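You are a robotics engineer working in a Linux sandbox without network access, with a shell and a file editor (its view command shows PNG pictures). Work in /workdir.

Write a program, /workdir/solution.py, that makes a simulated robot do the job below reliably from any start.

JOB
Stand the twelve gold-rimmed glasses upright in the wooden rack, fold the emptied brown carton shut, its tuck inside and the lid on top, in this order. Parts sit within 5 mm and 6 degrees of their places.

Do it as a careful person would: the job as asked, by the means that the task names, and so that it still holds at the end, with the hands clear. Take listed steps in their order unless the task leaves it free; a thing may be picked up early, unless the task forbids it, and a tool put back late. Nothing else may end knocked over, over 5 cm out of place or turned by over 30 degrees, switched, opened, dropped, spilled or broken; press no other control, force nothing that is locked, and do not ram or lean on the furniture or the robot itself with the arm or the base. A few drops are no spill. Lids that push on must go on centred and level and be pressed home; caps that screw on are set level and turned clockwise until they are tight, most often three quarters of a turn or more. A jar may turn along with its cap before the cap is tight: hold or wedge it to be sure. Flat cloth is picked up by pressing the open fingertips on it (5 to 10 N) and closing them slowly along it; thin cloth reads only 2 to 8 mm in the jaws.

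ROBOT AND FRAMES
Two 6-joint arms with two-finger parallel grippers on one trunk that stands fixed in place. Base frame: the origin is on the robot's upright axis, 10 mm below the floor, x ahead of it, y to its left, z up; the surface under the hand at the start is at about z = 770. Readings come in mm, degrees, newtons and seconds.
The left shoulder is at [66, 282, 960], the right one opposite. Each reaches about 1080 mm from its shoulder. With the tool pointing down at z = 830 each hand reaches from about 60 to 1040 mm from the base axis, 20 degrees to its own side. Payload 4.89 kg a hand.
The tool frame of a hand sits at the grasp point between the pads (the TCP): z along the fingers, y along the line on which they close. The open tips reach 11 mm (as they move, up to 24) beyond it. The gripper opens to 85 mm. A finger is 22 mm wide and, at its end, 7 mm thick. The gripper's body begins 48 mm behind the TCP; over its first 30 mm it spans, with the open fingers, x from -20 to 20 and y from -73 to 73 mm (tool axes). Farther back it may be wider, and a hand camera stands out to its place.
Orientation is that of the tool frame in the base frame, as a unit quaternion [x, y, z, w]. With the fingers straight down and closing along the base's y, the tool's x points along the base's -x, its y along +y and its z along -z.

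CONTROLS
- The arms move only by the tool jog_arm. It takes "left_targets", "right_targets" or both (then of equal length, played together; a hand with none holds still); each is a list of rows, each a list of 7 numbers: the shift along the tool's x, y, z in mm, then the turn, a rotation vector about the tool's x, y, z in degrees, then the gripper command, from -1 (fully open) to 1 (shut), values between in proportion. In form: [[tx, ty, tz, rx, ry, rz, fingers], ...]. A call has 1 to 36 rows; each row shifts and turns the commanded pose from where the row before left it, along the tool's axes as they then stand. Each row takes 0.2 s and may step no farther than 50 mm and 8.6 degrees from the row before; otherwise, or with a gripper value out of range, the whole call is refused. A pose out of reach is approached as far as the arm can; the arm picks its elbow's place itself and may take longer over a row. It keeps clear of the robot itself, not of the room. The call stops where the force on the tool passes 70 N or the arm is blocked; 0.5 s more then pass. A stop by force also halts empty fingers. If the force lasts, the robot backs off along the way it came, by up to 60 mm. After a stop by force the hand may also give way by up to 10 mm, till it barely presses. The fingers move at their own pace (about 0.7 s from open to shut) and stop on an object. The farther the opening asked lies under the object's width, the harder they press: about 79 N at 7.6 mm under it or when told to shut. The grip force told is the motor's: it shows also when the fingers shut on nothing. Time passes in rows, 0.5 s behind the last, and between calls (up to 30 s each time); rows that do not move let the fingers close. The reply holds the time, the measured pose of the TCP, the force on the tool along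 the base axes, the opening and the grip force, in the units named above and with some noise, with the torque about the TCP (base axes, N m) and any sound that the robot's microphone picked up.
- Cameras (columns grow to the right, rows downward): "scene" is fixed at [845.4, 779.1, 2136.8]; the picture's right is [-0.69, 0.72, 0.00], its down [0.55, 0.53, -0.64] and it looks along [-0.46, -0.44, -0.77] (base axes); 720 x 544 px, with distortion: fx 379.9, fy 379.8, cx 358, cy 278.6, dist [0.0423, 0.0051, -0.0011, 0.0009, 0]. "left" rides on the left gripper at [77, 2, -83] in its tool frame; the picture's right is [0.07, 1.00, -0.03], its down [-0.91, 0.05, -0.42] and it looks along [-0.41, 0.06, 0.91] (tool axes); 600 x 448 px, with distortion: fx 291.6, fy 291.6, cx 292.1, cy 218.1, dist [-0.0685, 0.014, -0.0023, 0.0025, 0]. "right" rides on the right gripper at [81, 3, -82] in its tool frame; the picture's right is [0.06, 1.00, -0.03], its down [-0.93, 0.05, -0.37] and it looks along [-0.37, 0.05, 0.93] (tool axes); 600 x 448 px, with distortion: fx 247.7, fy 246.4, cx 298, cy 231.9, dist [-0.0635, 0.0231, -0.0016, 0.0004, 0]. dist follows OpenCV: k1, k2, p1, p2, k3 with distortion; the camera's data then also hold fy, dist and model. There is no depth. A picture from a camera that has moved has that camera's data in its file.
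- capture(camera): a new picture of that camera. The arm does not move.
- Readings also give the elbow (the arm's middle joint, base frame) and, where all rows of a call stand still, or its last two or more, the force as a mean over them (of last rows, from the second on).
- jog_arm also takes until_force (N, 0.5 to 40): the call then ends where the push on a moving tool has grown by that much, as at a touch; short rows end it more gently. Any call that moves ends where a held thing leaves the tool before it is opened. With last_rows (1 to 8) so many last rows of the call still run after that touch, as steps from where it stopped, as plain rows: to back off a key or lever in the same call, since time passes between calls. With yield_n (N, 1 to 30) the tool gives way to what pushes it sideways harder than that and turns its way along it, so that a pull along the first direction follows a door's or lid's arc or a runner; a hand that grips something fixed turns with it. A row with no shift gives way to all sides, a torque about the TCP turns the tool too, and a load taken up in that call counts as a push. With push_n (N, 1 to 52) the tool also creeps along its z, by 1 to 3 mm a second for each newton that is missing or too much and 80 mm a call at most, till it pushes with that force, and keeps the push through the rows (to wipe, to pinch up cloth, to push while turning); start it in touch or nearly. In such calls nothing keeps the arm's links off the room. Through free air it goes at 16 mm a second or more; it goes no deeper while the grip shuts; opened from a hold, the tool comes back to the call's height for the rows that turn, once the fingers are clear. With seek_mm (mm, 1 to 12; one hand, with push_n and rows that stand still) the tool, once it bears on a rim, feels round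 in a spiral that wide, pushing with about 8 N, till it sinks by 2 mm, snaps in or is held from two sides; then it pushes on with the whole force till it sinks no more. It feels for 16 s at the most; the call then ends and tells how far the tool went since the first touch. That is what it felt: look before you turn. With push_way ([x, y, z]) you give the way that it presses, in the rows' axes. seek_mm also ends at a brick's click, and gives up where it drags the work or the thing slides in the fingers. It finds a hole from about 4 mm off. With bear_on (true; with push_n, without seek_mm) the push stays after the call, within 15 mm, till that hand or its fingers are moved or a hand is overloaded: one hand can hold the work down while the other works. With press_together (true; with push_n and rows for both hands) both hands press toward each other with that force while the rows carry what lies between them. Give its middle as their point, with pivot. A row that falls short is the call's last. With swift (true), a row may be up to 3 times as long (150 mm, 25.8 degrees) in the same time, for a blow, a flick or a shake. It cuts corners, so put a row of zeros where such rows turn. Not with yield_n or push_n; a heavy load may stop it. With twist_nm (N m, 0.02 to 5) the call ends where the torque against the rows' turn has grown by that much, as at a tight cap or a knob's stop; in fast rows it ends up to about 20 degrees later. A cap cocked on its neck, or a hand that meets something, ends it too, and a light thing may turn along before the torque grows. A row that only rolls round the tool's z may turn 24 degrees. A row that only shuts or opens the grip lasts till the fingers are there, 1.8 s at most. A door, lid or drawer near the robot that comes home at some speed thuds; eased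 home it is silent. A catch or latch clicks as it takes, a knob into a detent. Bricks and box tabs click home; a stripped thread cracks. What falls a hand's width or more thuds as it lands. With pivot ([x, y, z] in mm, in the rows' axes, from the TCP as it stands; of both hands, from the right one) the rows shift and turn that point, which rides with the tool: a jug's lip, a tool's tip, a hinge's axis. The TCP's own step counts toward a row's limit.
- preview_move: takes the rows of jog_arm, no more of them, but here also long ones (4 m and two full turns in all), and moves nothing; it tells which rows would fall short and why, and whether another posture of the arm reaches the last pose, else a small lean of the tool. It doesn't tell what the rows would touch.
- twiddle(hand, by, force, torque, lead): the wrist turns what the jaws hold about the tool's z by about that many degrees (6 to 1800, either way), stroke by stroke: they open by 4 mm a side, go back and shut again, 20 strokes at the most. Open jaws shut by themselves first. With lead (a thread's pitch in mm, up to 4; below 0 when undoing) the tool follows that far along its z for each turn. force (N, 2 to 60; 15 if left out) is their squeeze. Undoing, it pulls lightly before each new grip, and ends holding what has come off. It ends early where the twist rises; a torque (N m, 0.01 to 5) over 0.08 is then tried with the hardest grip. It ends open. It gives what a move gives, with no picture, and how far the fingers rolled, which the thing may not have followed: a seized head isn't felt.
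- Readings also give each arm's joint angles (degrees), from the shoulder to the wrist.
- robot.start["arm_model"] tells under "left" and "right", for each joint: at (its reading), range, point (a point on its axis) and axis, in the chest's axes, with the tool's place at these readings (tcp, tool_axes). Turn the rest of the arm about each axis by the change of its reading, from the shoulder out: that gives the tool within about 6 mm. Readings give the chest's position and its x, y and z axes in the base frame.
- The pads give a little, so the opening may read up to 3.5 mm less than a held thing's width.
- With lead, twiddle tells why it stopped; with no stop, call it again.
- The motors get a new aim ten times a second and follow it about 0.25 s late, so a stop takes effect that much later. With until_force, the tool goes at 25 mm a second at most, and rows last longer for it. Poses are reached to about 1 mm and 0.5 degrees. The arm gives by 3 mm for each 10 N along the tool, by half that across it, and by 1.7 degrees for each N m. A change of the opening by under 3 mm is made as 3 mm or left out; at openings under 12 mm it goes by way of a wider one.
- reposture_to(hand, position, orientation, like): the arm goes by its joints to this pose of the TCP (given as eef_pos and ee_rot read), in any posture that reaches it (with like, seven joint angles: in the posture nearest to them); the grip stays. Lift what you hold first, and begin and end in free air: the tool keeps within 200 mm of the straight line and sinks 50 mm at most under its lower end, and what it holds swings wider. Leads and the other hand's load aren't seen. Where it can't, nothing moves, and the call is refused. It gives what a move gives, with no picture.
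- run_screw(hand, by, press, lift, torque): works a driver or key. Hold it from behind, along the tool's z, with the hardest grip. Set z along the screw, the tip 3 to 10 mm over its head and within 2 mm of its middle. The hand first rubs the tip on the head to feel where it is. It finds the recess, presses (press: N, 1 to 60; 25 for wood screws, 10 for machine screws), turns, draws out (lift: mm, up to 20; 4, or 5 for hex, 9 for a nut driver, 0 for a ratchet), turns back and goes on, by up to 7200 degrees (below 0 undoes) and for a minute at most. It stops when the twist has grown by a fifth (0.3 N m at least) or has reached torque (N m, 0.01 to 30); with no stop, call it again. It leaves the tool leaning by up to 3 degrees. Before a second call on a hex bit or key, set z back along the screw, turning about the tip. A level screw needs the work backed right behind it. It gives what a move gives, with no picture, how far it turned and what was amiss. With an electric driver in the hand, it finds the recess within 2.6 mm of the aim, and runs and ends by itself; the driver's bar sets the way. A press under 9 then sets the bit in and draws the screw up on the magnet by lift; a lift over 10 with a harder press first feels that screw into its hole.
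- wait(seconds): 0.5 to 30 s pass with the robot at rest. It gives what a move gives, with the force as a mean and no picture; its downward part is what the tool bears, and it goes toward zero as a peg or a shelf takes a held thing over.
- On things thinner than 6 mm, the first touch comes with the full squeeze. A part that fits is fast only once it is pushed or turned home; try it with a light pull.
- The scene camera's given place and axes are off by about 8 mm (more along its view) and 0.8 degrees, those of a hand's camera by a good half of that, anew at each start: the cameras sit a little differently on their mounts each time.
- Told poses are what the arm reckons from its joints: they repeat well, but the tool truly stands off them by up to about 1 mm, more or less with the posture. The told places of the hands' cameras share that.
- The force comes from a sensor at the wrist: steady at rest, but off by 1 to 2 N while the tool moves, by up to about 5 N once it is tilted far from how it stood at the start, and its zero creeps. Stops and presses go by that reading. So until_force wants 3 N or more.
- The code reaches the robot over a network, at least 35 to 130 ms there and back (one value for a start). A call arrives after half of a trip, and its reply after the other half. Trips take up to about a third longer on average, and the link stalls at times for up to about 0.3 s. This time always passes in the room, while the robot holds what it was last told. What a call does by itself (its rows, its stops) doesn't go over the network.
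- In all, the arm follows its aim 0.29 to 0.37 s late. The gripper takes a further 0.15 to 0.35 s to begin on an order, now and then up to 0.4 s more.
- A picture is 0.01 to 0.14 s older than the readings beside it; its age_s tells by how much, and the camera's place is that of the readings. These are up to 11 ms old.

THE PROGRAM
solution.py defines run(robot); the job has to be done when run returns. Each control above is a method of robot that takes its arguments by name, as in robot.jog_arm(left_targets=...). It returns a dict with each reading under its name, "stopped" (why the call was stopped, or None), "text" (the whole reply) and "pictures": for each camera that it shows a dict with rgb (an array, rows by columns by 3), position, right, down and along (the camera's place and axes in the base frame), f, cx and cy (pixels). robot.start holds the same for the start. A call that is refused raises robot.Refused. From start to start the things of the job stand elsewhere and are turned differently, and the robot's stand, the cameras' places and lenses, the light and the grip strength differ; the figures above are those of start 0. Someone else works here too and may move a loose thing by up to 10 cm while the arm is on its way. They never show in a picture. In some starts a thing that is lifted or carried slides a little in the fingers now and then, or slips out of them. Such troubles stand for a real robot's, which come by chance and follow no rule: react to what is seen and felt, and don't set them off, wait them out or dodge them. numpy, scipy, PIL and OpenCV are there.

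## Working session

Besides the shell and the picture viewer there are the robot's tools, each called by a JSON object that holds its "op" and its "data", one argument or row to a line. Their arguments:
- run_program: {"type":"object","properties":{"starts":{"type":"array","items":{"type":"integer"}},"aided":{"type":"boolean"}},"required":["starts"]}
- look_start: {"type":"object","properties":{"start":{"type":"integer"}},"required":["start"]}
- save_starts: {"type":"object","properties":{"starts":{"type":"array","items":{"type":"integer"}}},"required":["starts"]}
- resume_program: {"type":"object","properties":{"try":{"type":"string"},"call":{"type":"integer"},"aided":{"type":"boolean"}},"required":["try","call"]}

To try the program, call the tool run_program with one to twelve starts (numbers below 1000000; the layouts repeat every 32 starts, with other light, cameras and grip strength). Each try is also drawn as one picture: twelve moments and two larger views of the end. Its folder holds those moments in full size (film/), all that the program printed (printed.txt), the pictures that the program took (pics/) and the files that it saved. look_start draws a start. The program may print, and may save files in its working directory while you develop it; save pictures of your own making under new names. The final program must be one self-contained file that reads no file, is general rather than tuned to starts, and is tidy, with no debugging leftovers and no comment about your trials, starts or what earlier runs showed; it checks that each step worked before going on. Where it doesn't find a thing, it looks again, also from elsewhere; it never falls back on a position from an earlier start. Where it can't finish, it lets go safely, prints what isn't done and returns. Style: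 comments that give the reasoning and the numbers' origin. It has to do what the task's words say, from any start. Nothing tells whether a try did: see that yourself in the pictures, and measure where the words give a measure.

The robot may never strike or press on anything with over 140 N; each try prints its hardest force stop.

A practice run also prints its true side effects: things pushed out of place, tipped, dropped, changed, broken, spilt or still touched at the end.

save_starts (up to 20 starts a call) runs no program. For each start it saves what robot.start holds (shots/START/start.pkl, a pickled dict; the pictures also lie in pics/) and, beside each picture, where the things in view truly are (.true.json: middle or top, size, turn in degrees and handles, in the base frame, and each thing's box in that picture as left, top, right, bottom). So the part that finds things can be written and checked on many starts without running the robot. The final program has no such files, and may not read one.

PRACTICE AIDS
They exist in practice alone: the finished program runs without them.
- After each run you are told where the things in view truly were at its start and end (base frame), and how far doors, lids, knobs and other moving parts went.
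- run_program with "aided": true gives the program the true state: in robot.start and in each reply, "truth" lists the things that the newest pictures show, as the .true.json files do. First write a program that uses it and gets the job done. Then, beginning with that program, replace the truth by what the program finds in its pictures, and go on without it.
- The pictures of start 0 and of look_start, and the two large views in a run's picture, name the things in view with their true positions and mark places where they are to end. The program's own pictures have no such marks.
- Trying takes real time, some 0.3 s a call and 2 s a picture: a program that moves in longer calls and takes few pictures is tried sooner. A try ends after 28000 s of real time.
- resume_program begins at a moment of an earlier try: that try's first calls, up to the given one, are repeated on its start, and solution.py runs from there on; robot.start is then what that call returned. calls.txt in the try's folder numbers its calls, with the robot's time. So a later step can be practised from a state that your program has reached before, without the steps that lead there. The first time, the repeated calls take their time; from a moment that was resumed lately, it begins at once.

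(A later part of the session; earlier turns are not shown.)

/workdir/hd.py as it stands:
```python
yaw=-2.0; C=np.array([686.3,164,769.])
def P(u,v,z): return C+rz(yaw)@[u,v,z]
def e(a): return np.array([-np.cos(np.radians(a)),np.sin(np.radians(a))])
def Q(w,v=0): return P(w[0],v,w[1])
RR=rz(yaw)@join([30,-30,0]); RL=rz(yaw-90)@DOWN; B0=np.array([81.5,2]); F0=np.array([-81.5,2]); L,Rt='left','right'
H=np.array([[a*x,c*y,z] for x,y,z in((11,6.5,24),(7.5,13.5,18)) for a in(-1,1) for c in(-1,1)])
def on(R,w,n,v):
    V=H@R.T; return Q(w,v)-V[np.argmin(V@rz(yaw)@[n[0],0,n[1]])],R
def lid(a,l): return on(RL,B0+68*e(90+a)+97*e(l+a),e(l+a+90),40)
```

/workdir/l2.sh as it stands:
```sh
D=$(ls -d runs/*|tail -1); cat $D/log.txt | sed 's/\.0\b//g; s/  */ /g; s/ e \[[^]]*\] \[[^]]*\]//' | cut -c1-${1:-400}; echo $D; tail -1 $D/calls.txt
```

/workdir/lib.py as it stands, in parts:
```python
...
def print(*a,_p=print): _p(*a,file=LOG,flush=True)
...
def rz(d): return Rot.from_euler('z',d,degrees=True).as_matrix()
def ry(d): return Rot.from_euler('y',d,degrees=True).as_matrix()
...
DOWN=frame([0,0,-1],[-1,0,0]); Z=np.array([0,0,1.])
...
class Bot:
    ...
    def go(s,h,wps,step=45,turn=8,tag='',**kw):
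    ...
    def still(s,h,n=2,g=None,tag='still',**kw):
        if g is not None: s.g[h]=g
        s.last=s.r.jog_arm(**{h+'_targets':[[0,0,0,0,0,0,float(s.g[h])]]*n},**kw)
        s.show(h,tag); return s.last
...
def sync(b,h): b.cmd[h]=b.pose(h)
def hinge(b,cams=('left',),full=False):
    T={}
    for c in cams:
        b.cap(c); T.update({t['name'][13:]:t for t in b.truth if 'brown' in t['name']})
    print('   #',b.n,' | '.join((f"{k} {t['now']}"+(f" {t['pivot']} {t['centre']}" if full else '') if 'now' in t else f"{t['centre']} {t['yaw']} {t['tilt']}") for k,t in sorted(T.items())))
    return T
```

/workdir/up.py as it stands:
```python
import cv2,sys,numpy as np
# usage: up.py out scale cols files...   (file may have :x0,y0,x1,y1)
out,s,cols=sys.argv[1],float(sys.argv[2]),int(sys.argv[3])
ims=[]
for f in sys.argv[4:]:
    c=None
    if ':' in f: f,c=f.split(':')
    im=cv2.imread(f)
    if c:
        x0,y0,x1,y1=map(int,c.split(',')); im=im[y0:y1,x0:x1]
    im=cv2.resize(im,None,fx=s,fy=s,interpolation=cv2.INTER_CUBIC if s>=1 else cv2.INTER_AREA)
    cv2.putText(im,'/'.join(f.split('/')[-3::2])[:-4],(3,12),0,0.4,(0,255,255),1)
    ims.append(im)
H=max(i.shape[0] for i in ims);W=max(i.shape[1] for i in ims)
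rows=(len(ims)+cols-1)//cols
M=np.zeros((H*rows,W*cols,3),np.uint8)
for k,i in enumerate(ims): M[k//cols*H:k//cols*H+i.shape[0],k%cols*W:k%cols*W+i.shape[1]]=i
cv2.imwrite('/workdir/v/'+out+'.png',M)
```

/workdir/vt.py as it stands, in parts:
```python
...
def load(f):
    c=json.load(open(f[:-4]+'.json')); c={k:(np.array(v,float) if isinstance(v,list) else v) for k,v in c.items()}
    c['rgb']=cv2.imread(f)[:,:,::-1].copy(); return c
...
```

View /workdir/v/a.png

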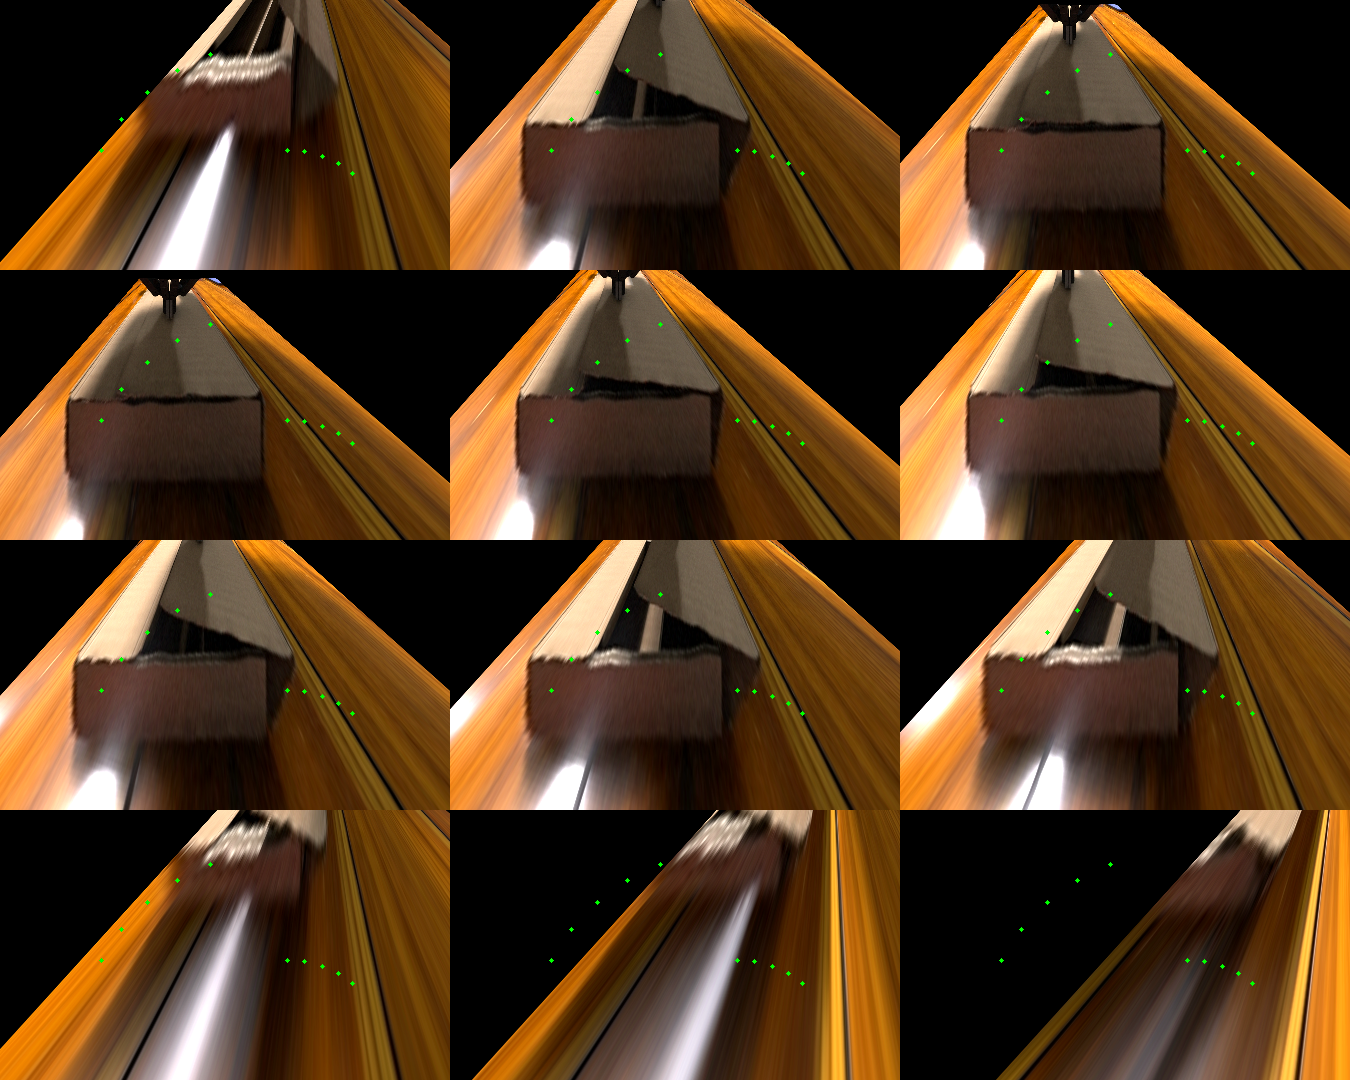

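```bash
cd /workdir && cat > e15.py <<'E'
def run(robot):
    b=Bot(robot); b.g={L:1,Rt:1}
    b.still(Rt,8,push_n=30,push_way=[float(x) for x in RR.T@-Z],bear_on=True)
    R=rz(yaw)@ry(30)@rz(-90)@DOWN; way=[float(x) for x in R.T@rz(yaw)@[-1,0,0]]
    b.go(L,[lid(x,0) for x in np.linspace(10,40,10)]+[on(R,[140,120],[1,0],0),on(R,[140,58],[1,0],0)],step=25); sync(b,L); hinge(b,(L,),True)
    for z,f in ((58,5),(58,25),(8,25)):
        b.go(L,[on(R,[125,z],[1,0],0),on(R,[84,z],[1,0],0)],step=6); b.still(L,10,push_n=f,push_way=way); hinge(b,(L,),True)
        sync(b,L); b.go(L,[on(R,[135,z],[1,0],0)],step=4); sync(b,L); hinge(b,(L,),True)
E
cat lib.py hd.py e15.py > solution.py
```

```text
(no output)
```

{"op": "resume_program", "data": {
  "try": "runs/026_start0",
  "call": 336,
  "aided": true
}}

```text
start 0: the program crashed; ended at 619 s after 2 calls; force stops 0; side effects: dozen carton flap is still touched; picture: runs/029_start0/film.png
truly, at the start (base frame, mm): wooden glass rack middle [694.0, -105.0, 778.0], turned -74.0 degrees; gold-rimmed shot glass middle [853.0, 236.0, 803.0], turned -93.0 degrees; gold-rimmed shot glass middle [850.0, 185.0, 803.0], turned -93.0 degrees; gold-rimmed shot glass middle [848.0, 134.0, 803.0], turned -93.0 degrees; gold-rimmed shot glass middle [845.0, 82.0, 803.0], turned -93.0 degrees; gold-rimmed shot glass middle [800.0, 239.0, 803.0], turned -93.0 degrees; gold-rimmed shot glass middle [798.0, 188.0, 803.0], turned -93.0 degrees; gold-rimmed shot glass middle [795.0, 136.0, 803.0], turned -93.0 degrees; gold-rimmed shot glass middle [792.0, 85.0, 803.0], turned -93.0 degrees; gold-rimmed shot glass middle [748.0, 242.0, 803.0], turned -93.0 degrees; gold-rimmed shot glass middle [745.0, 190.0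, 803.0], turned -93.0 degrees; gold-rimmed shot glass middle [742.0, 139.0, 803.0], turned -93.0 degrees; gold-rimmed shot glass middle [739.0, 88.0, 803.0], turned -93.0 degrees; brown carton middle [796.0, 162.0, 802.0], turned -93.0 degrees; kitchen scale tare button middle [664.0, 374.0, 789.0], slid to -0.0 (shut 0.0, open 2.0); brown carton slotted tuck middle [604.0, 172.0, 782.0], turned to 40.0 degrees (shut 0.0, open 80.0)
truly, at the end (base frame, mm): wooden glass rack middle [694.0, -106.0, 778.0], turned -74.0 degrees; gold-rimmed shot glass middle [687.0, -76.0, 809.0], turned -94.0 degrees; gold-rimmed shot glass middle [719.0, -196.0, 809.0], turned 65.0 degrees; gold-rimmed shot glass middle [645.0, -153.0, 809.0], turned -94.0 degrees; gold-rimmed shot glass middle [659.0, -212.0, 809.0], turned 70.0 degrees; gold-rimmed shot glass middle [702.0, -136.0, 809.0], turned 63.0 degrees; gold-rimmed shot glass middle [625.0, -93.0, 809.0], turned -94.0 degrees; gold-rimmed shot glass middle [780.0, -178.0, 809.0], turned 64.0 degrees; gold-rimmed shot glass middle [726.0, 0.0, 809.0], turned -94.0 degrees; gold-rimmed shot glass middle [611.0, -34.0, 809.0], turned -94.0 degrees; gold-rimmed shot glass middle [763.0, -118.0, 809.0], turned 65.0 degrees; gold-rimmed shot glass middle [666.0, -17.0, 809.0], turned -94.0 degrees; gold-rimmed shot glass middle [745.0, -58.0, 809.0], turned 68.0 degrees; brown carton middle [687.0, 165.0, 802.0], turned -92.0 degrees; brown carton top flap middle [632.0, 167.0, 837.0], turned to -0.0 degrees (shut 0.0, open 100.0); brown carton slotted tuck middle [658.0, 166.0, 827.0], turned to 0.3 degrees (shut 0.0, open 80.0)
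truly, parts that move: kitchen scale tare button slides from 0 (shut) to 2 (open) mm: -0 at the start, -0 to -0 on the way, -0 at the end; brown carton slotted tuck turns from 0 (shut) to 80 (open) degrees: 40 at the start, 0.3 to 40 on the way, 0.3 at the end; brown carton top flap turns from 0 (shut) to 100 (open) degrees: -0 at the start, -0 to -0 on the way, -0 at the end
Traceback (most recent call last):
  File "solution.py", line 116, in run
    b.go(L,[lid(x,0) for x in np.linspace(10,40,10)]+[on(R,[140,120],[1,0],0),on(R,[140,58],[1,0],0)],step=25); sync(b,L); hinge(b,(L,),True)
    ~~~~^^^^^^^^^^^^^^^^^^^^^^^^^^^^^^^^^^^^^^^^^^^^^^^^^^^^^^^^^^^^^^^^^^^^^^^^^^^^^^^^^^^^^^^^^^^^^^^^^^^^^^
  File "solution.py", line 57, in go
    if 'out of reach' in s.last['text']: s.show(h,'REACH'); raise Exception('reach')
                                                            ^^^^^^^^^^^^^^^^^^^^^^^^
Exception: reach
```

```bash
cd /workdir && bash l2.sh 420 | sed "s/'right_still pressing with': 30//"; D=$(ls -d runs/*|tail -1); rm v/a.png; python3 up.py a .55 4 $(ls $D/pics/*.png|tail -7)
```

```text
still r t 614.9 [623.4 125.5 860.2] F [-2.51, -4.92, 25.85] gap 0 62.3 
REACH l t 618.6 [821.9 165.8 901.1] F [0.7, 0.5, 0.9] gap 0 63.1 {'left hand out of reach, approached as far as the arm can': 'row 14 (row 14: joint 3 at its end (1 is at the shoulder); short by 6 mm and 2 degrees)'}
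runs/029_start0
338 618.6 s jog_arm
```

View /workdir/v/a.png

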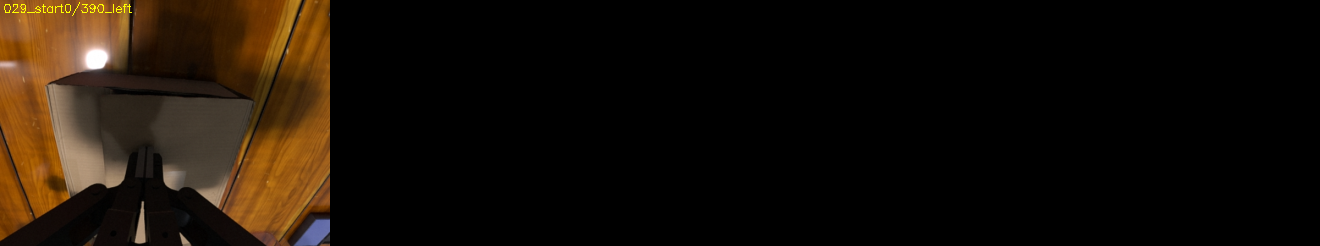

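```bash
cd /workdir && ls && cat lib.py && cat hd.py && cat e15.py
```

```text
e1.py
e10.py
e11.py
e12.py
e13.py
e14.py
e15.py
e2.py
e3.py
e4.py
e5.py
e6.py
e7.py
e8.py
e8b.py
e9.py
hd.py
kin.py
l2.sh
lg.sh
lib.py
off.py
pics
pre.py
runs
shots
solution.py
start0
summ.py
t1.py
t2.py
t3.py
up.py
v
vt.py
import numpy as np, cv2, json, pickle
from scipy.spatial.transform import Rotation as Rot, Slerp
np.set_printoptions(precision=2,suppress=True,linewidth=200)
LOG=open('log.txt','w')
def print(*a,_p=print): _p(*a,file=LOG,flush=True)
def unit(v):
    v=np.asarray(v,float); return v/np.linalg.norm(v)
def frame(z,x):
    z=unit(z); x=np.asarray(x,float); x=unit(x-z*(x@z)); return np.column_stack([x,np.cross(z,x),z])
def rz(d): return Rot.from_euler('z',d,degrees=True).as_matrix()
def ry(d): return Rot.from_euler('y',d,degrees=True).as_matrix()
def rx(d): return Rot.from_euler('x',d,degrees=True).as_matrix()
DOWN=frame([0,0,-1],[-1,0,0]); Z=np.array([0,0,1.])
def G(gap): return float(np.clip(1-2*gap/85.,-1,1))
class Bot:
    def __init__(s,robot):
        s.r=robot; s.last=robot.start; s.g={h:G(robot.start[h+'_finger_gap']) for h in('left','right')}
        s.cmd={h:s.pose(h) for h in ('left','right')}
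        s.cam={'left':(np.array([76.6,3,-83.2]),np.array([[0.0712,-0.9071,-0.4149],[0.9968,0.0501,0.0612],[-0.0347,-0.418,0.9078]])),'right':(np.array([81,3.1,-81.2]),np.array([[0.0612,-0.9276,-0.3687],[0.9977,0.0461,0.0494],[-0.0288,-0.3709,0.9282]]))}
        s.n=0
    def pose(s,h):
        return np.array(s.last[h+'_eef_pos'],float), Rot.from_quat(s.last[h+'_ee_rot']).as_matrix()
    def path(s,h,wps,step=45,turn=8):
        p,R=s.cmd[h]; out=[]
        for w in wps:
            q,Q=np.array(w[0],float),w[1]
            if len(w)>2 and w[2] is not None: s.g[h]=w[2]
            a,e=split(R),split(Q); p0=p
            n=max(1,int(np.ceil(np.linalg.norm(q-p)/step)))
            while True:
                Rs=[R]+[join(a+(e-a)*(i+1)/n) for i in range(n)]
                rv=[Rot.from_matrix(A.T@B).as_rotvec(degrees=True) for A,B in zip(Rs,Rs[1:])]
                m=np.linalg.norm(rv,axis=1).max()
                if m<=turn: break
                n=max(n+1,int(n*m/turn))
            if n==1 and abs(e[2]-a[2])>180: raise Exception('wrap')
            d=(q-p)/n
            for i in range(n):
                row=[float(x) for x in(*(R.T@d),*rv[i],s.g[h])]; R=Rs[i+1]; p=p+d
                out.append((row,p,R))
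        return out
    def go(s,h,wps,step=45,turn=8,tag='',**kw):
        P=s.path(h,wps,step,turn)
        for i in range(0,len(P),36):
            ch=P[i:i+36]
            s.last=s.r.jog_arm(**{h+'_targets':[c[0] for c in ch]},**kw)
            if s.last['stopped']:
                import re
                m=re.search(r'row (\d+)',s.last['stopped'])
                if m and "row's line" in s.last['stopped']:
                    k=int(m.group(1))-1; a=s.cmd[h] if k==0 else ch[k-1][1:]; e=ch[k][1:]
                    d=e[0]-a[0]; t=(s.pose(h)[0]-a[0])@d/max(d@d,1e-9)
                    s.cmd[h]=(a[0]+t*d,a[1]@Rot.from_rotvec(np.clip(t,0,1)*Rot.from_matrix(a[1].T@e[1]).as_rotvec()).as_matrix())
                else: s.cmd[h]=s.pose(h)
                break
            s.cmd[h]=ch[-1][1:]
            if 'out of reach' in s.last['text']: s.show(h,'REACH'); raise Exception('reach')
        s.show(h,tag or 'go'); return s.last
    def campose(s,h,eye,target,up):
        eye=np.array(eye,float)
        z=unit(np.array(target,float)-eye); d=-np.array(up,float); d=unit(d-z*(d@z)); C=np.column_stack([np.cross(d,z),d,z])
        t,K=s.cam[h]; R=Rot.from_matrix(C@K.T).as_matrix()
        return eye-R@t,R
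    def still(s,h,n=2,g=None,tag='still',**kw):
        if g is not None: s.g[h]=g
        s.last=s.r.jog_arm(**{h+'_targets':[[0,0,0,0,0,0,float(s.g[h])]]*n},**kw)
        s.show(h,tag); return s.last
    def show(s,h,tag=''):
        l=s.last; p,R=s.pose(h)
        print(tag,h[0],'t',l['t'],p,'e',p-s.cmd[h][0],Rot.from_matrix(R@s.cmd[h][1].T).as_rotvec(degrees=True).round(1),'F',l.get(h+'_mean force',l[h+'_force']),'gap',l[h+'_finger_gap'],l[h+'_grasp_force'],l['stopped'] or '',{k:v for k,v in l.items() if k not in s.r.start and k not in('truth','pictures') and 'allow' not in k and 'mean' not in k} or '')
    def cap(s,c):
        r=s.r.capture(camera=c); s.truth=r.get('truth',[]); s.n+=1
        pickle.dump({'pic':r['pictures'][c],'truth':s.truth,'last':{k:v for k,v in s.last.items() if k not in('pictures','truth')},'cmd':s.cmd},open(f'cap{s.n:03d}_{c}.pkl','wb'))
        return r
    def moved(s,hinges=False):
        old=[t['centre'] for t in s.r.start.get('truth',[])]
        for t in s.truth:
            if 'brown' in t['name'] and 'now' in t:
                if hinges: print('    ',t['name'][13:],t['now'],t['pivot'],t['centre'])
            elif min([np.linalg.norm(np.array(t['centre'])-o) for o in old]+[9])>1.5 and any(k in t['name'] for k in('gold','brown','rack')): print('    ',t['name'][-6:],t['centre'],t.get('tilt'),t.get('yaw'))
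def carton_truth(tr):
    g=np.array([t['centre'] for t in tr if 'gold' in t['name']]); c=g.mean(0)
    ct=[t for t in tr if t['name']=='brown carton'][0]
    R=rz(ct['yaw']+90); l=(g-c)@R
    ij=np.column_stack([np.round(l[:,0]/(ct['size'][1]/3.1)),np.round(l[:,1]/(ct['size'][0]/4.03)-.5)+.5])
    A=np.linalg.lstsq(ij,(g-c)[:,:2],rcond=None)[0]
    yaw=np.degrees(np.arctan2(A[0,1]-2*A[1,0],A[0,0]+2*A[1,1]))
    return c,yaw,np.linalg.norm(A,axis=1),ct['foot_top_z']
def tip(g): return 11+np.sqrt(57.5**2-(g/2-5.5)**2)-44
def split(R):
    z=R[:,2]; ax=np.cross(-Z,z); n=np.linalg.norm(ax); sw=ax/max(n,1e-9)*np.degrees(np.arctan2(n,-z[2]))
    T=Rot.from_rotvec(-sw,degrees=True).as_matrix()@R@DOWN.T
    return np.array([sw[0],sw[1],np.degrees(np.arctan2(T[1,0],T[0,0]))])
def join(v): return Rot.from_rotvec([v[0],v[1],0],degrees=True).as_matrix()@rz(v[2])@DOWN
def lean(az,th): return rz(az+180)@ry(th)@DOWN
def sync(b,h): b.cmd[h]=b.pose(h)
def hinge(b,cams=('left',),full=False):
    T={}
    for c in cams:
        b.cap(c); T.update({t['name'][13:]:t for t in b.truth if 'brown' in t['name']})
    print('   #',b.n,' | '.join((f"{k} {t['now']}"+(f" {t['pivot']} {t['centre']}" if full else '') if 'now' in t else f"{t['centre']} {t['yaw']} {t['tilt']}") for k,t in sorted(T.items())))
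    return T
yaw=-2.0; C=np.array([686.3,164,769.])
def P(u,v,z): return C+rz(yaw)@[u,v,z]
def e(a): return np.array([-np.cos(np.radians(a)),np.sin(np.radians(a))])
def Q(w,v=0): return P(w[0],v,w[1])
RR=rz(yaw)@join([30,-30,0]); RL=rz(yaw-90)@DOWN; B0=np.array([81.5,2]); F0=np.array([-81.5,2]); L,Rt='left','right'
H=np.array([[a*x,c*y,z] for x,y,z in((11,6.5,24),(7.5,13.5,18)) for a in(-1,1) for c in(-1,1)])
def on(R,w,n,v):
    V=H@R.T; return Q(w,v)-V[np.argmin(V@rz(yaw)@[n[0],0,n[1]])],R
def lid(a,l): return on(RL,B0+68*e(90+a)+97*e(l+a),e(l+a+90),40)
def run(robot):
    b=Bot(robot); b.g={L:1,Rt:1}
    b.still(Rt,8,push_n=30,push_way=[float(x) for x in RR.T@-Z],bear_on=True)
    R=rz(yaw)@ry(30)@rz(-90)@DOWN; way=[float(x) for x in R.T@rz(yaw)@[-1,0,0]]
    b.go(L,[lid(x,0) for x in np.linspace(10,40,10)]+[on(R,[140,120],[1,0],0),on(R,[140,58],[1,0],0)],step=25); sync(b,L); hinge(b,(L,),True)
    for z,f in ((58,5),(58,25),(8,25)):
        b.go(L,[on(R,[125,z],[1,0],0),on(R,[84,z],[1,0],0)],step=6); b.still(L,10,push_n=f,push_way=way); hinge(b,(L,),True)
        sync(b,L); b.go(L,[on(R,[135,z],[1,0],0)],step=4); sync(b,L); hinge(b,(L,),True)
```

```bash
cd /workdir && cat e13.py && echo ------- && cat e14.py && echo ------- && cat e6.py && cat l2.sh && ls runs
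```

```text
def run(robot):
    b=Bot(robot); L,Rt='left','right'; yaw=-1.4; C=np.array([796.5,147,769.])
    def P(u,v,z): return C+rz(yaw)@[u,v,z]
    def e(a): return np.array([-np.cos(np.radians(a)),np.sin(np.radians(a))])
    def Q(w,v=0): return P(w[0],v,w[1])
    RR=rz(yaw)@join([30,-30,0]); g=0
    b.go(Rt,[([560,-100,980],rz(-80)@DOWN),([450,-100,950],RR,G(g))])
    F0=np.array([-81.5,2]); B0=np.array([81.5,2])
    def TT(a,f): return F0+66*e(a)+53*e(a+f)
    def pinch(a,f=0): return Q(TT(a,f)+31*e(a+f+90),70),rz(yaw)@ry(a+f)@rz(-90)@DOWN
    p,R=pinch(0); RL=R
    b.go(L,[(p+60*Z,R,G(40))]); sync(b,L)
    b.go(L,[(p,R),(p,R,1)],step=15)
    C+=[-110,20,0]
    b.go(L,[pinch(3)],step=12); b.still(L,3)
    b.go(L,[pinch(x) for x in np.linspace(4,72,18)])
    V=np.array([[a*x,c*y,z] for x,y,z in((11,6.5,24),(7.5,13.5,18)) for a in(-1,1) for c in(-1,1)])@RR.T
    def corner(w,x,v=-35):
        n=rz(yaw)@[-1,0,0] if x<0 else Z
        return Q(w,v)-V[np.argmin(V@n)],RR
    p=corner(F0+76*e(55),-11)[0]
    b.go(Rt,[(p+[-70,0,60],RR),(p+[-40,0,0],RR)]); sync(b,Rt); hinge(b,(Rt,),True)
    b.go(Rt,[corner(F0+76*e(a),-11) for a in (55,62,70)],step=15); b.still(Rt,3)
    p,R=b.cmd[L]; b.go(L,[(p,R,G(30)),(p-45*R[:,2],R),(P(53,51.3,65+24+30),RL,1)]); sync(b,L); hinge(b,(L,Rt)); b.still(Rt,3)
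    b.go(L,[(P(53,51.3,65+24+4),RL)]); b.go(L,[(P(53,51.3,65+24-8),RL)],step=2,until_force=6); b.still(L,4,push_n=8,bear_on=True)
    def arc(a):
        n=e(a-90); n3=rz(yaw)@[n[0],0,n[1]]; x=-11*np.clip((118-a)/20,-1,1)
        return corner(F0+76*e(a),x)
    for a,z in ((70,80),(80,89),(89,96),(96,104),(104,110)):
        b.go(Rt,[corner(F0+79*e(x),-11) for x in np.linspace(a,z,4)]); b.still(Rt,3); hinge(b,(L,Rt))
    b.go(Rt,[corner(np.array([-50,76]),11)],step=4); b.still(Rt,3); hinge(b,(L,Rt))
    b.go(Rt,[corner(np.array([-50,62]),11)],step=2,until_force=8); b.still(Rt,4,push_n=10); print(b.last['text'][-300:]); hinge(b,(L,Rt),True)
    sync(b,Rt); p=b.cmd[Rt][0]
    for k in (6,14): b.go(Rt,[(p+k*Z,RR)],step=2); b.still(Rt,3); hinge(b,(L,Rt))
-------
def run(robot):
    b=Bot(robot); L,Rt='left','right'; yaw=-1.4; C=np.array([694.3,166,769.]); b.g={L:1,Rt:1}
    def P(u,v,z): return C+rz(yaw)@[u,v,z]
    def e(a): return np.array([-np.cos(np.radians(a)),np.sin(np.radians(a))])
    def Q(w,v=0): return P(w[0],v,w[1])
    RR=rz(yaw)@join([30,-30,0]); RL=rz(yaw-90)@DOWN; B0=np.array([81.5,2])
    H=np.array([[a*x,c*y,z] for x,y,z in((11,6.5,24),(7.5,13.5,18)) for a in(-1,1) for c in(-1,1)])
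    def on(R,w,n,v):
        V=H@R.T; return Q(w,v)-V[np.argmin(V@rz(yaw)@[n[0],0,n[1]])],R
    b.cmd[Rt]=(b.cmd[Rt][0]-2*Z,b.cmd[Rt][1])
    b.go(Rt,[on(RR,[-50,70],[0,1],-35),on(RR,[-67,69.5],[0,1],-35)],step=5); b.still(Rt,4,push_n=8,push_way=[float(x) for x in RR.T@-Z],bear_on=True)
    b.go(L,[(b.cmd[L][0]+130*Z+[30,0,0],RL)]); sync(b,L)
    T=hinge(b,(L,Rt),True); a0=49
    def lid(a,l): return on(RL,B0+68*e(90+a)+97*e(l+a),e(l+a+90),40)
    p=lid(a0,75)[0]
    b.go(L,[(np.r_[p[:2],769+225],RL),(p,RL)])
    b.go(L,[lid(a0,l) for l in np.linspace(75,30,8)]); b.still(L,3); hinge(b,(L,))
    b.go(L,[lid(a0,l) for l in np.linspace(30,45,8)]); b.still(L,3); hinge(b,(L,))
    b.go(L,[lid(a0,l) for l in np.linspace(45,0,8)]); b.still(L,3); hinge(b,(L,))
    b.go(L,[lid(a,0) for a in np.linspace(a0,20,8)]); b.still(L,3); hinge(b,(L,))
    b.go(L,[lid(a,0) for a in np.linspace(20,2,8)]); b.still(L,3); hinge(b,(L,))
    b.still(L,5,push_n=8); hinge(b,(L,Rt),True); sync(b,L); p=b.cmd[L][0]
    for k in (6,16): b.go(L,[(p+k*Z,RL)],step=2); b.still(L,3); hinge(b,(L,))
-------
def run(robot):
    b=Bot(robot); L,Rt='left','right'
    c,yaw,pitch,(z0,z1)=carton_truth(robot.start['truth']); sc=pitch[1]/51.3; GH=63.3*sc; z1=c[2]+GH/2
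    T={t['name']:t for t in robot.start['truth']}; c0=np.array(T['brown carton']['centre']); y0=T['brown carton']['yaw']
    def cap(h,tag=''):
        b.cap(h); print('CAP',b.n,h,tag)
        for t in b.truth:
            if 'gold' not in t['name']:
                if t['name'] in T and 'size' in t and np.linalg.norm(np.subtract(t['centre'],T[t['name']]['centre']))>1.5: print('MOVED',t['name'],T[t['name']]['centre'],T[t['name']]['yaw'],t['centre'],t['yaw'])
                T[t['name']]=t
    def near(p):
        g=sorted([t for t in b.truth if 'gold' in t['name']],key=lambda t:np.linalg.norm(t['centre']-p))
        if not g: print('NOGLASS'); return None
        d=np.array(g[0]['centre'])-p
        print('  glass off',d,'tilt',g[0]['tilt'],'ODD' if np.linalg.norm(d)>3 else ''); return g[0]
    def cell(i,j,z):
        dy=T['brown carton']['yaw']-y0; dc=T['brown carton']['centre']-c0
        if np.linalg.norm(dc)<1.5: dc=0
        if abs(dy)<1.5: dy=0
        return np.array([*(c+dc+rz(yaw+dy)@[pitch[0]*(i-1),pitch[1]*(j-1.5),0])[:2],z])
    def pocket(i,j):
        rk=T['wooden glass rack']; P=np.array(rk['centre'])+rz(rk['yaw']+90)@[62*sc*(i-1),62*sc*(j-1.5),0]; P[2]=z0+18*sc; return P
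    b.go(L,[b.campose(L,[620,220,1200],[740,200,760],[-1,0,0])]); cap(L,'survey')
    b.go(Rt,[b.campose(Rt,[580,-150,1200],[700,-120,760],[-1,0,0])]); cap(Rt,'survey')
    C=cell(1,1.5,z1); K=pocket(1,1.5)
    b.go(Rt,[([450,-300,1000],DOWN)])
    for h,O,views in((L,C,[(-20,0,0),(-20,0,80),(10,0,-60),(35,0,-135)]),(Rt,K,[(-20,0,0),(-20,0,-80),(10,0,60),(35,0,135)])):
        for ln,_,az in views:
            R=rz(az)@ry(ln)@DOWN; t,Kc=b.cam[h]; ray=R@Kc@unit([0,-0.22,1])
            b.go(h,[(O-ray*(250 if h==L else 270)-R@t,R)]); print(b.last[h+'_joint angles']); cap(h,'calib')
        b.go(h,[([500,300,1000],DOWN) if h==L else ([480,-200,1000],rz(-90)@DOWN)])
    P=sorted([(i,j) for i in range(3) for j in range(4)],key=lambda k:-np.linalg.norm(pocket(*k)[:2]-[60,420]))
    PR=sorted(P[:6],key=lambda k:-np.linalg.norm(pocket(*k)[:2]-[60,-420])); PL=P[6:]
    cells=[(i,j) for i in (2,1,0) for j in range(4)]
    b.go(Rt,[([420,-350,1000],rz(-90)@DOWN)])
    for (i,j),pk in zip([k for k in cells if sum(k)%2==1],PL):
        print('UP',i,j,pk)
        R=rz(yaw)@DOWN
        b.go(L,[(cell(i,j,z1+60),R,G(3))]); cap(L,'over')
        b.go(L,[(cell(i,j,z1+27),R)]);b.go(L,[(cell(i,j,z1-6),R)],step=5,until_force=4)
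        b.still(L,1,G(45.8*sc-28)); foot=R.T@(cell(i,j,z1-GH)-b.pose(L)[0])
        b.go(L,[(b.cmd[L][0]+[0,0,GH+12],R)],step=12)
        b.go(L,[(np.r_[pocket(*pk)[:2],b.cmd[L][0][2]],R)]); cap(L,'carry'); near(b.pose(L)[0]+R@foot+Z*GH/2)
        b.go(L,[(pocket(*pk)+[0,0,6]-R@foot,R)],step=20); cap(L,'hover'); g=near(pocket(*pk)+[0,0,GH*.5+6])
        b.go(L,[(pocket(*pk)+[0,0,-18]-R@foot,R)],step=3,until_force=4); print('sunk',pocket(*pk)[2]-(b.pose(L)[0]+R@foot)[2])
        b.still(L,1,1); b.go(L,[(b.cmd[L][0]+[0,0,70],R)],step=20); cap(L,'placed'); near(pocket(*pk)+[0,0,GH*.5-10])
    for (i,j),pk in zip([(0,0),(0,2),(1,1),(1,3),(2,2),(2,0)],PR):
        print('FLIP',i,j,pk)
        R=lean(yaw-44,45); off=R@[-11,0,tip(39)]; W=39*sc; d=rz(yaw-44)@[1,0,0]; n=np.cross(Z,d)
        b.go(L,[(cell(i,j,z1+60)-off,R,G(W+4)),(cell(i,j,z1+35)-off,R)]); cap(L,'over')
        b.go(L,[(cell(i,j,z1+3)-off,R),(cell(i,j,z1-1)-off,R),(cell(i,j,z1-5)-off,R),(cell(i,j,z1-5)-off,R,G(W+.3))])
        p=cell(i,j,z1-11*sc-4)-off
        b.go(L,[(p,R)]+[(p+1.5*v,R) for v in (d,-d,n,-n,0*d)]+[(p,R,G(W-6))],step=3.1)
        p=b.pose(L)[0]; print('depth',round(z1-(p+off)[2],1),round(b.last['left_finger_gap']/sc,1))
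        rel=p-cell(i,j,z1); hgt=GH+5 if i==2 else 3
        b.go(L,[(p+[0,0,hgt],R),(p+[0,0,hgt],R),(cell(.5,j,z1+hgt)+rel,R),(cell(.5,j,z1+hgt)+rel,R),(cell(.5,j,z1+1)+rel,R),(cell(.5,j,z1+1)+rel,R,G(W+5))],step=12)
        R=lean(yaw-85,30); off=R@[-11,0,tip(41)]+rz(yaw-85)@[5,0,0]
        b.go(L,[(b.cmd[L][0]+[0,0,15],b.cmd[L][1]),(cell(.5,j,z1+10)-off,R,G(W+14))]); cap(L,'regrip'); near(cell(.5,j,z1-GH/2))
        b.go(L,[(cell(.5,j,z1-22)-off,R),(cell(.5,j,z1-22)-off,R,G(W-5))],step=10)
        gc=R.T@(cell(.5,j,z1-GH/2)-b.pose(L)[0])
        b.go(L,[(b.cmd[L][0]+[0,0,GH+20],R)],step=15); cap(L,'lifted'); near(b.pose(L)[0]+R@gc)
        up=5; a=rx(-up)@[0,-1,0]; H=np.array([440,20,z0+125])
        R1=lean(90,30); R2=rx(-90-up)@R1
        b.go(L,[(H+[0,0,20]-rx(-60)@R1@gc,rx(-60)@R1),(H-R2@gc,R2)])
        RR=rx(-20)@frame(-a,Z)
        b.go(Rt,[(H+a*(GH/2)-RR[:,2]*60,RR,G(60))]); cap(Rt,'offer'); g=near(H)
        if g is None or np.linalg.norm(g['centre']-H)>15:
            print('LOST'); cap('scene'); b.moved(); b.go(Rt,[([430,-250,1000],rz(-90)@DOWN)]); continue
        H=np.array(g['centre'])
        b.go(Rt,[(H+a*(GH/2)-RR[:,2]*5,RR)],step=15)
        b.still(Rt,1,G(45*sc-7)); b.still(L,1,G(W+14))
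        b.go(L,[(b.cmd[L][0]-R2[:,2]*50,R2),([520,300,980],DOWN)])
        q=b.pose(Rt)[0]; foot=RR.T@(H-a*GH/2-q)
        RD=rz(T['wooden glass rack']['yaw']+90+45)@ry(-20)@DOWN
        b.go(Rt,[(H+[0,-50,50],rz(-90)@ry(-20)@DOWN),(pocket(*pk)+[0,0,GH+10]-RD@foot,RD)]); cap(Rt,'carry'); near(pocket(*pk)+[0,0,GH*1.5+10])
        b.go(Rt,[(pocket(*pk)+[0,0,6]-RD@foot,RD)],step=20); cap(Rt,'hover'); g=near(pocket(*pk)+[0,0,GH*.5+6])
        b.go(Rt,[(pocket(*pk)+[0,0,-18]-RD@foot,RD)],step=3,until_force=4); print('sunk',pocket(*pk)[2]-(b.pose(Rt)[0]+RD@foot)[2])
        b.still(Rt,1,G(45*sc+9)); b.go(Rt,[(b.cmd[Rt][0]+[0,0,90],RD)]); cap(Rt,'placed'); near(pocket(*pk)+[0,0,GH*.5-10])
        b.go(Rt,[([430,-250,1000],rz(-90)@DOWN)])
    b.go(L,[b.campose(L,C+[-100,0,260],C+[20,0,0],[-1,0,0])+(-1,)]); cap(L,'empty'); cap('scene'); b.moved(True)
D=$(ls -d runs/*|tail -1); cat $D/log.txt | sed 's/\.0\b//g; s/  */ /g; s/ e \[[^]]*\] \[[^]]*\]//' | cut -c1-${1:-400}; echo $D; tail -1 $D/calls.txt
003_start0
004_start0
005_start0
006_start0
007_start0
008_start0
009_start0
010_start0
011_start0
012_start19
012_start22
012_start3
012_start30
013_start0
014_start0
015_start0
016_start0
017_start0
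018_start0
019_start0
020_start0
021_start0
022_start0
023_start0
024_start0
025_start0
026_start0
027_start0
028_start0
029_start0
```

```bash
cd /workdir && for r in 025 026 027 028; do echo == $r; cat runs/${r}_start0/log.txt | sed 's/\.0\b//g; s/  */ /g; s/ e \[[^]]*\] \[[^]]*\]//' | grep '#' | cut -c1-260; done; python3 -c "
import json,glob
for f in sorted(glob.glob('shots/0/pics/*.true.json')):
    print(f)
    d=json.load(open(f))
    for t in (d if isinstance(d,list) else d.get('things',d)):
        if 'carton' in t['name']: print(t)
"
```

```text
== 025
 # 2 [694, 166, 802] -91 0 | front wall 90 [613, 167, 771] [580, 167, 771] | top flap 54.5 [547, 167, 771] [526, 168, 787]
== 026
 # 2 [686, 164, 802] -92 0 | slotted tuck 0.3 [658, 165, 837] [658, 165, 827] | top flap -0 [605, 167, 837] [631, 166, 837]
 # 3 [686, 164, 802] -92 0 | slotted tuck 0.3 | top flap -0
 # 4 [686, 164, 802] -92 0 | slotted tuck 0.3 | top flap -0
 # 5 [686, 164, 802] -92 0 | lid 2.1 | top flap -0
 # 6 [686, 164, 802] -92 0 | slotted tuck 0.3 | top flap -0
 # 7 [686, 164, 802] -92 0 | lid -0 | top flap -0
 # 9 [686, 164, 802] -92 0 | lid -0 [767, 162, 839] [705, 164, 839] | top flap -0 [605, 167, 837] [631, 166, 837]
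 # 10 [686, 164, 802] -92 0 | lid -0 | top flap -0
 # 11 [686, 164, 802] -92 0 | slotted tuck 0.3 | top flap -0
== 027
 # 1 [686, 164, 802] -92 0 | slotted tuck 0.3 [658, 165, 837] [658, 165, 827] | top flap -0 [605, 167, 837] [631, 166, 837]
 # 2 [686, 164, 802] -92 0 | slotted tuck 0.3 [658, 165, 837] [658, 165, 827] | top flap -0 [605, 167, 837] [632, 166, 837]
 # 3 [687, 164, 802] -92 0 | slotted tuck 0.3 [658, 165, 837] [658, 165, 827] | top flap -0 [605, 167, 837] [632, 166, 837]
 # 4 [687, 164, 802] -92 0 | slotted tuck 0.3 [659, 165, 837] [659, 165, 827] | top flap -0 [606, 167, 837] [632, 166, 837]
== 028
 # 1 [686, 164, 802] -92 0 | slotted tuck 0.3 [658, 165, 837] [658, 165, 827] | top flap -0 [605, 167, 837] [631, 166, 837]
 # 2 [686, 164, 802] -92 0 | slotted tuck 0.3 [658, 165, 837] [658, 165, 827] | top flap -0 [605, 167, 837] [631, 166, 837]
 # 3 [686, 164, 802] -92 0 | slotted tuck 0.3 [658, 165, 837] [658, 165, 827] | top flap -0 [605, 167, 837] [631, 166, 837]
 # 4 [686, 164, 802] -92 0 | slotted tuck 0.3 [658, 165, 837] [658, 165, 827] | top flap -0 [605, 167, 837] [631, 166, 837]
 # 5 [686, 164, 802] -92 0 | slotted tuck 0.3 [658, 165, 837] [658, 165, 827] | top flap -0 [605, 167, 837] [631, 166, 837]
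 # 6 [686, 164, 802] -92 0 | slotted tuck 0.3 [658, 165, 837] [658, 165, 827] | top flap -0 [605, 167, 837] [631, 166, 837]
shots/0/pics/000_left.true.json
{'name': 'brown carton', 'centre': [796.0, 162.0, 802.0], 'size': [207.0, 164.0, 65.0], 'yaw': -93.0, 'tilt': 0, 'foot_top_z': [769.0, 835.0], 'box': [80, 222, 244, 345]}
{'name': 'brown carton slotted tuck', 'centre': [604.0, 172.0, 782.0], 'moves': 'turns', 'axis': [0.05, 1.0, 0.0], 'pivot': [597.0, 173.0, 774.0], 'now': 40.0, 'shut_open': [0.0, 80.0], 'box': [92, 139, 248, 173]}
shots/0/pics/000_right.true.json
{'name': 'brown carton', 'centre': [796.0, 162.0, 802.0], 'size': [207.0, 164.0, 65.0], 'yaw': -93.0, 'tilt': 0, 'foot_top_z': [769.0, 835.0], 'box': [399, 256, 538, 347]}
{'name': 'brown carton slotted tuck', 'centre': [604.0, 172.0, 782.0], 'moves': 'turns', 'axis': [0.05, 1.0, 0.0], 'pivot': [597.0, 173.0, 774.0], 'now': 40.0, 'shut_open': [0.0, 80.0], 'box': [440, 200, 539, 221]}
shots/0/pics/000_scene.true.json
{'name': 'brown carton', 'centre': [796.0, 162.0, 802.0], 'size': [207.0, 164.0, 65.0], 'yaw': -93.0, 'tilt': 0, 'foot_top_z': [769.0, 835.0], 'box': [208, 393, 285, 479]}
{'name': 'brown carton slotted tuck', 'centre': [604.0, 172.0, 782.0], 'moves': 'turns', 'axis': [0.05, 1.0, 0.0], 'pivot': [597.0, 173.0, 774.0], 'now': 40.0, 'shut_open': [0.0, 80.0], 'box': [276, 379, 313, 419]}
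```

```bash
cd /workdir && ls runs/028_start0 runs/028_start0/pics runs/028_start0/film; cat runs/028_start0/printed.txt | tail -30 | cut -c1-600
```

```text
runs/028_start0:
calls.txt
cap001_left.pkl
cap002_left.pkl
cap003_left.pkl
cap004_left.pkl
cap005_left.pkl
cap006_left.pkl
film
film.png
log.txt
pics
printed.txt
solution.py

runs/028_start0/film:
00_612s.png
01_612s.png
02_612s.png
03_612s.png
04_612s.png
05_612s.png
06_633s.png
07_633s.png
08_633s.png
09_633s.png
10_633s.png
11_633s.png

runs/028_start0/pics:
390_left.json
390_left.png
392_left.json
392_left.png
394_left.json
394_left.png
396_left.json
396_left.png
398_left.json
398_left.png
400_left.json
400_left.png
402_left.json
402_left.png
Traceback (most recent call last):
  File "solution.py", line 116, in run
    b.go(L,[(P(230,40,170),RL),(P(230,40,260),RL)],step=10); hinge(b,(L,),True)
    ~~~~^^^^^^^^^^^^^^^^^^^^^^^^^^^^^^^^^^^^^^^^^^^^^^^^^^^
  File "solution.py", line 57, in go
    if 'out of reach' in s.last['text']: s.show(h,'REACH'); raise Exception('reach')
                                                            ^^^^^^^^^^^^^^^^^^^^^^^^
Exception: reach
```

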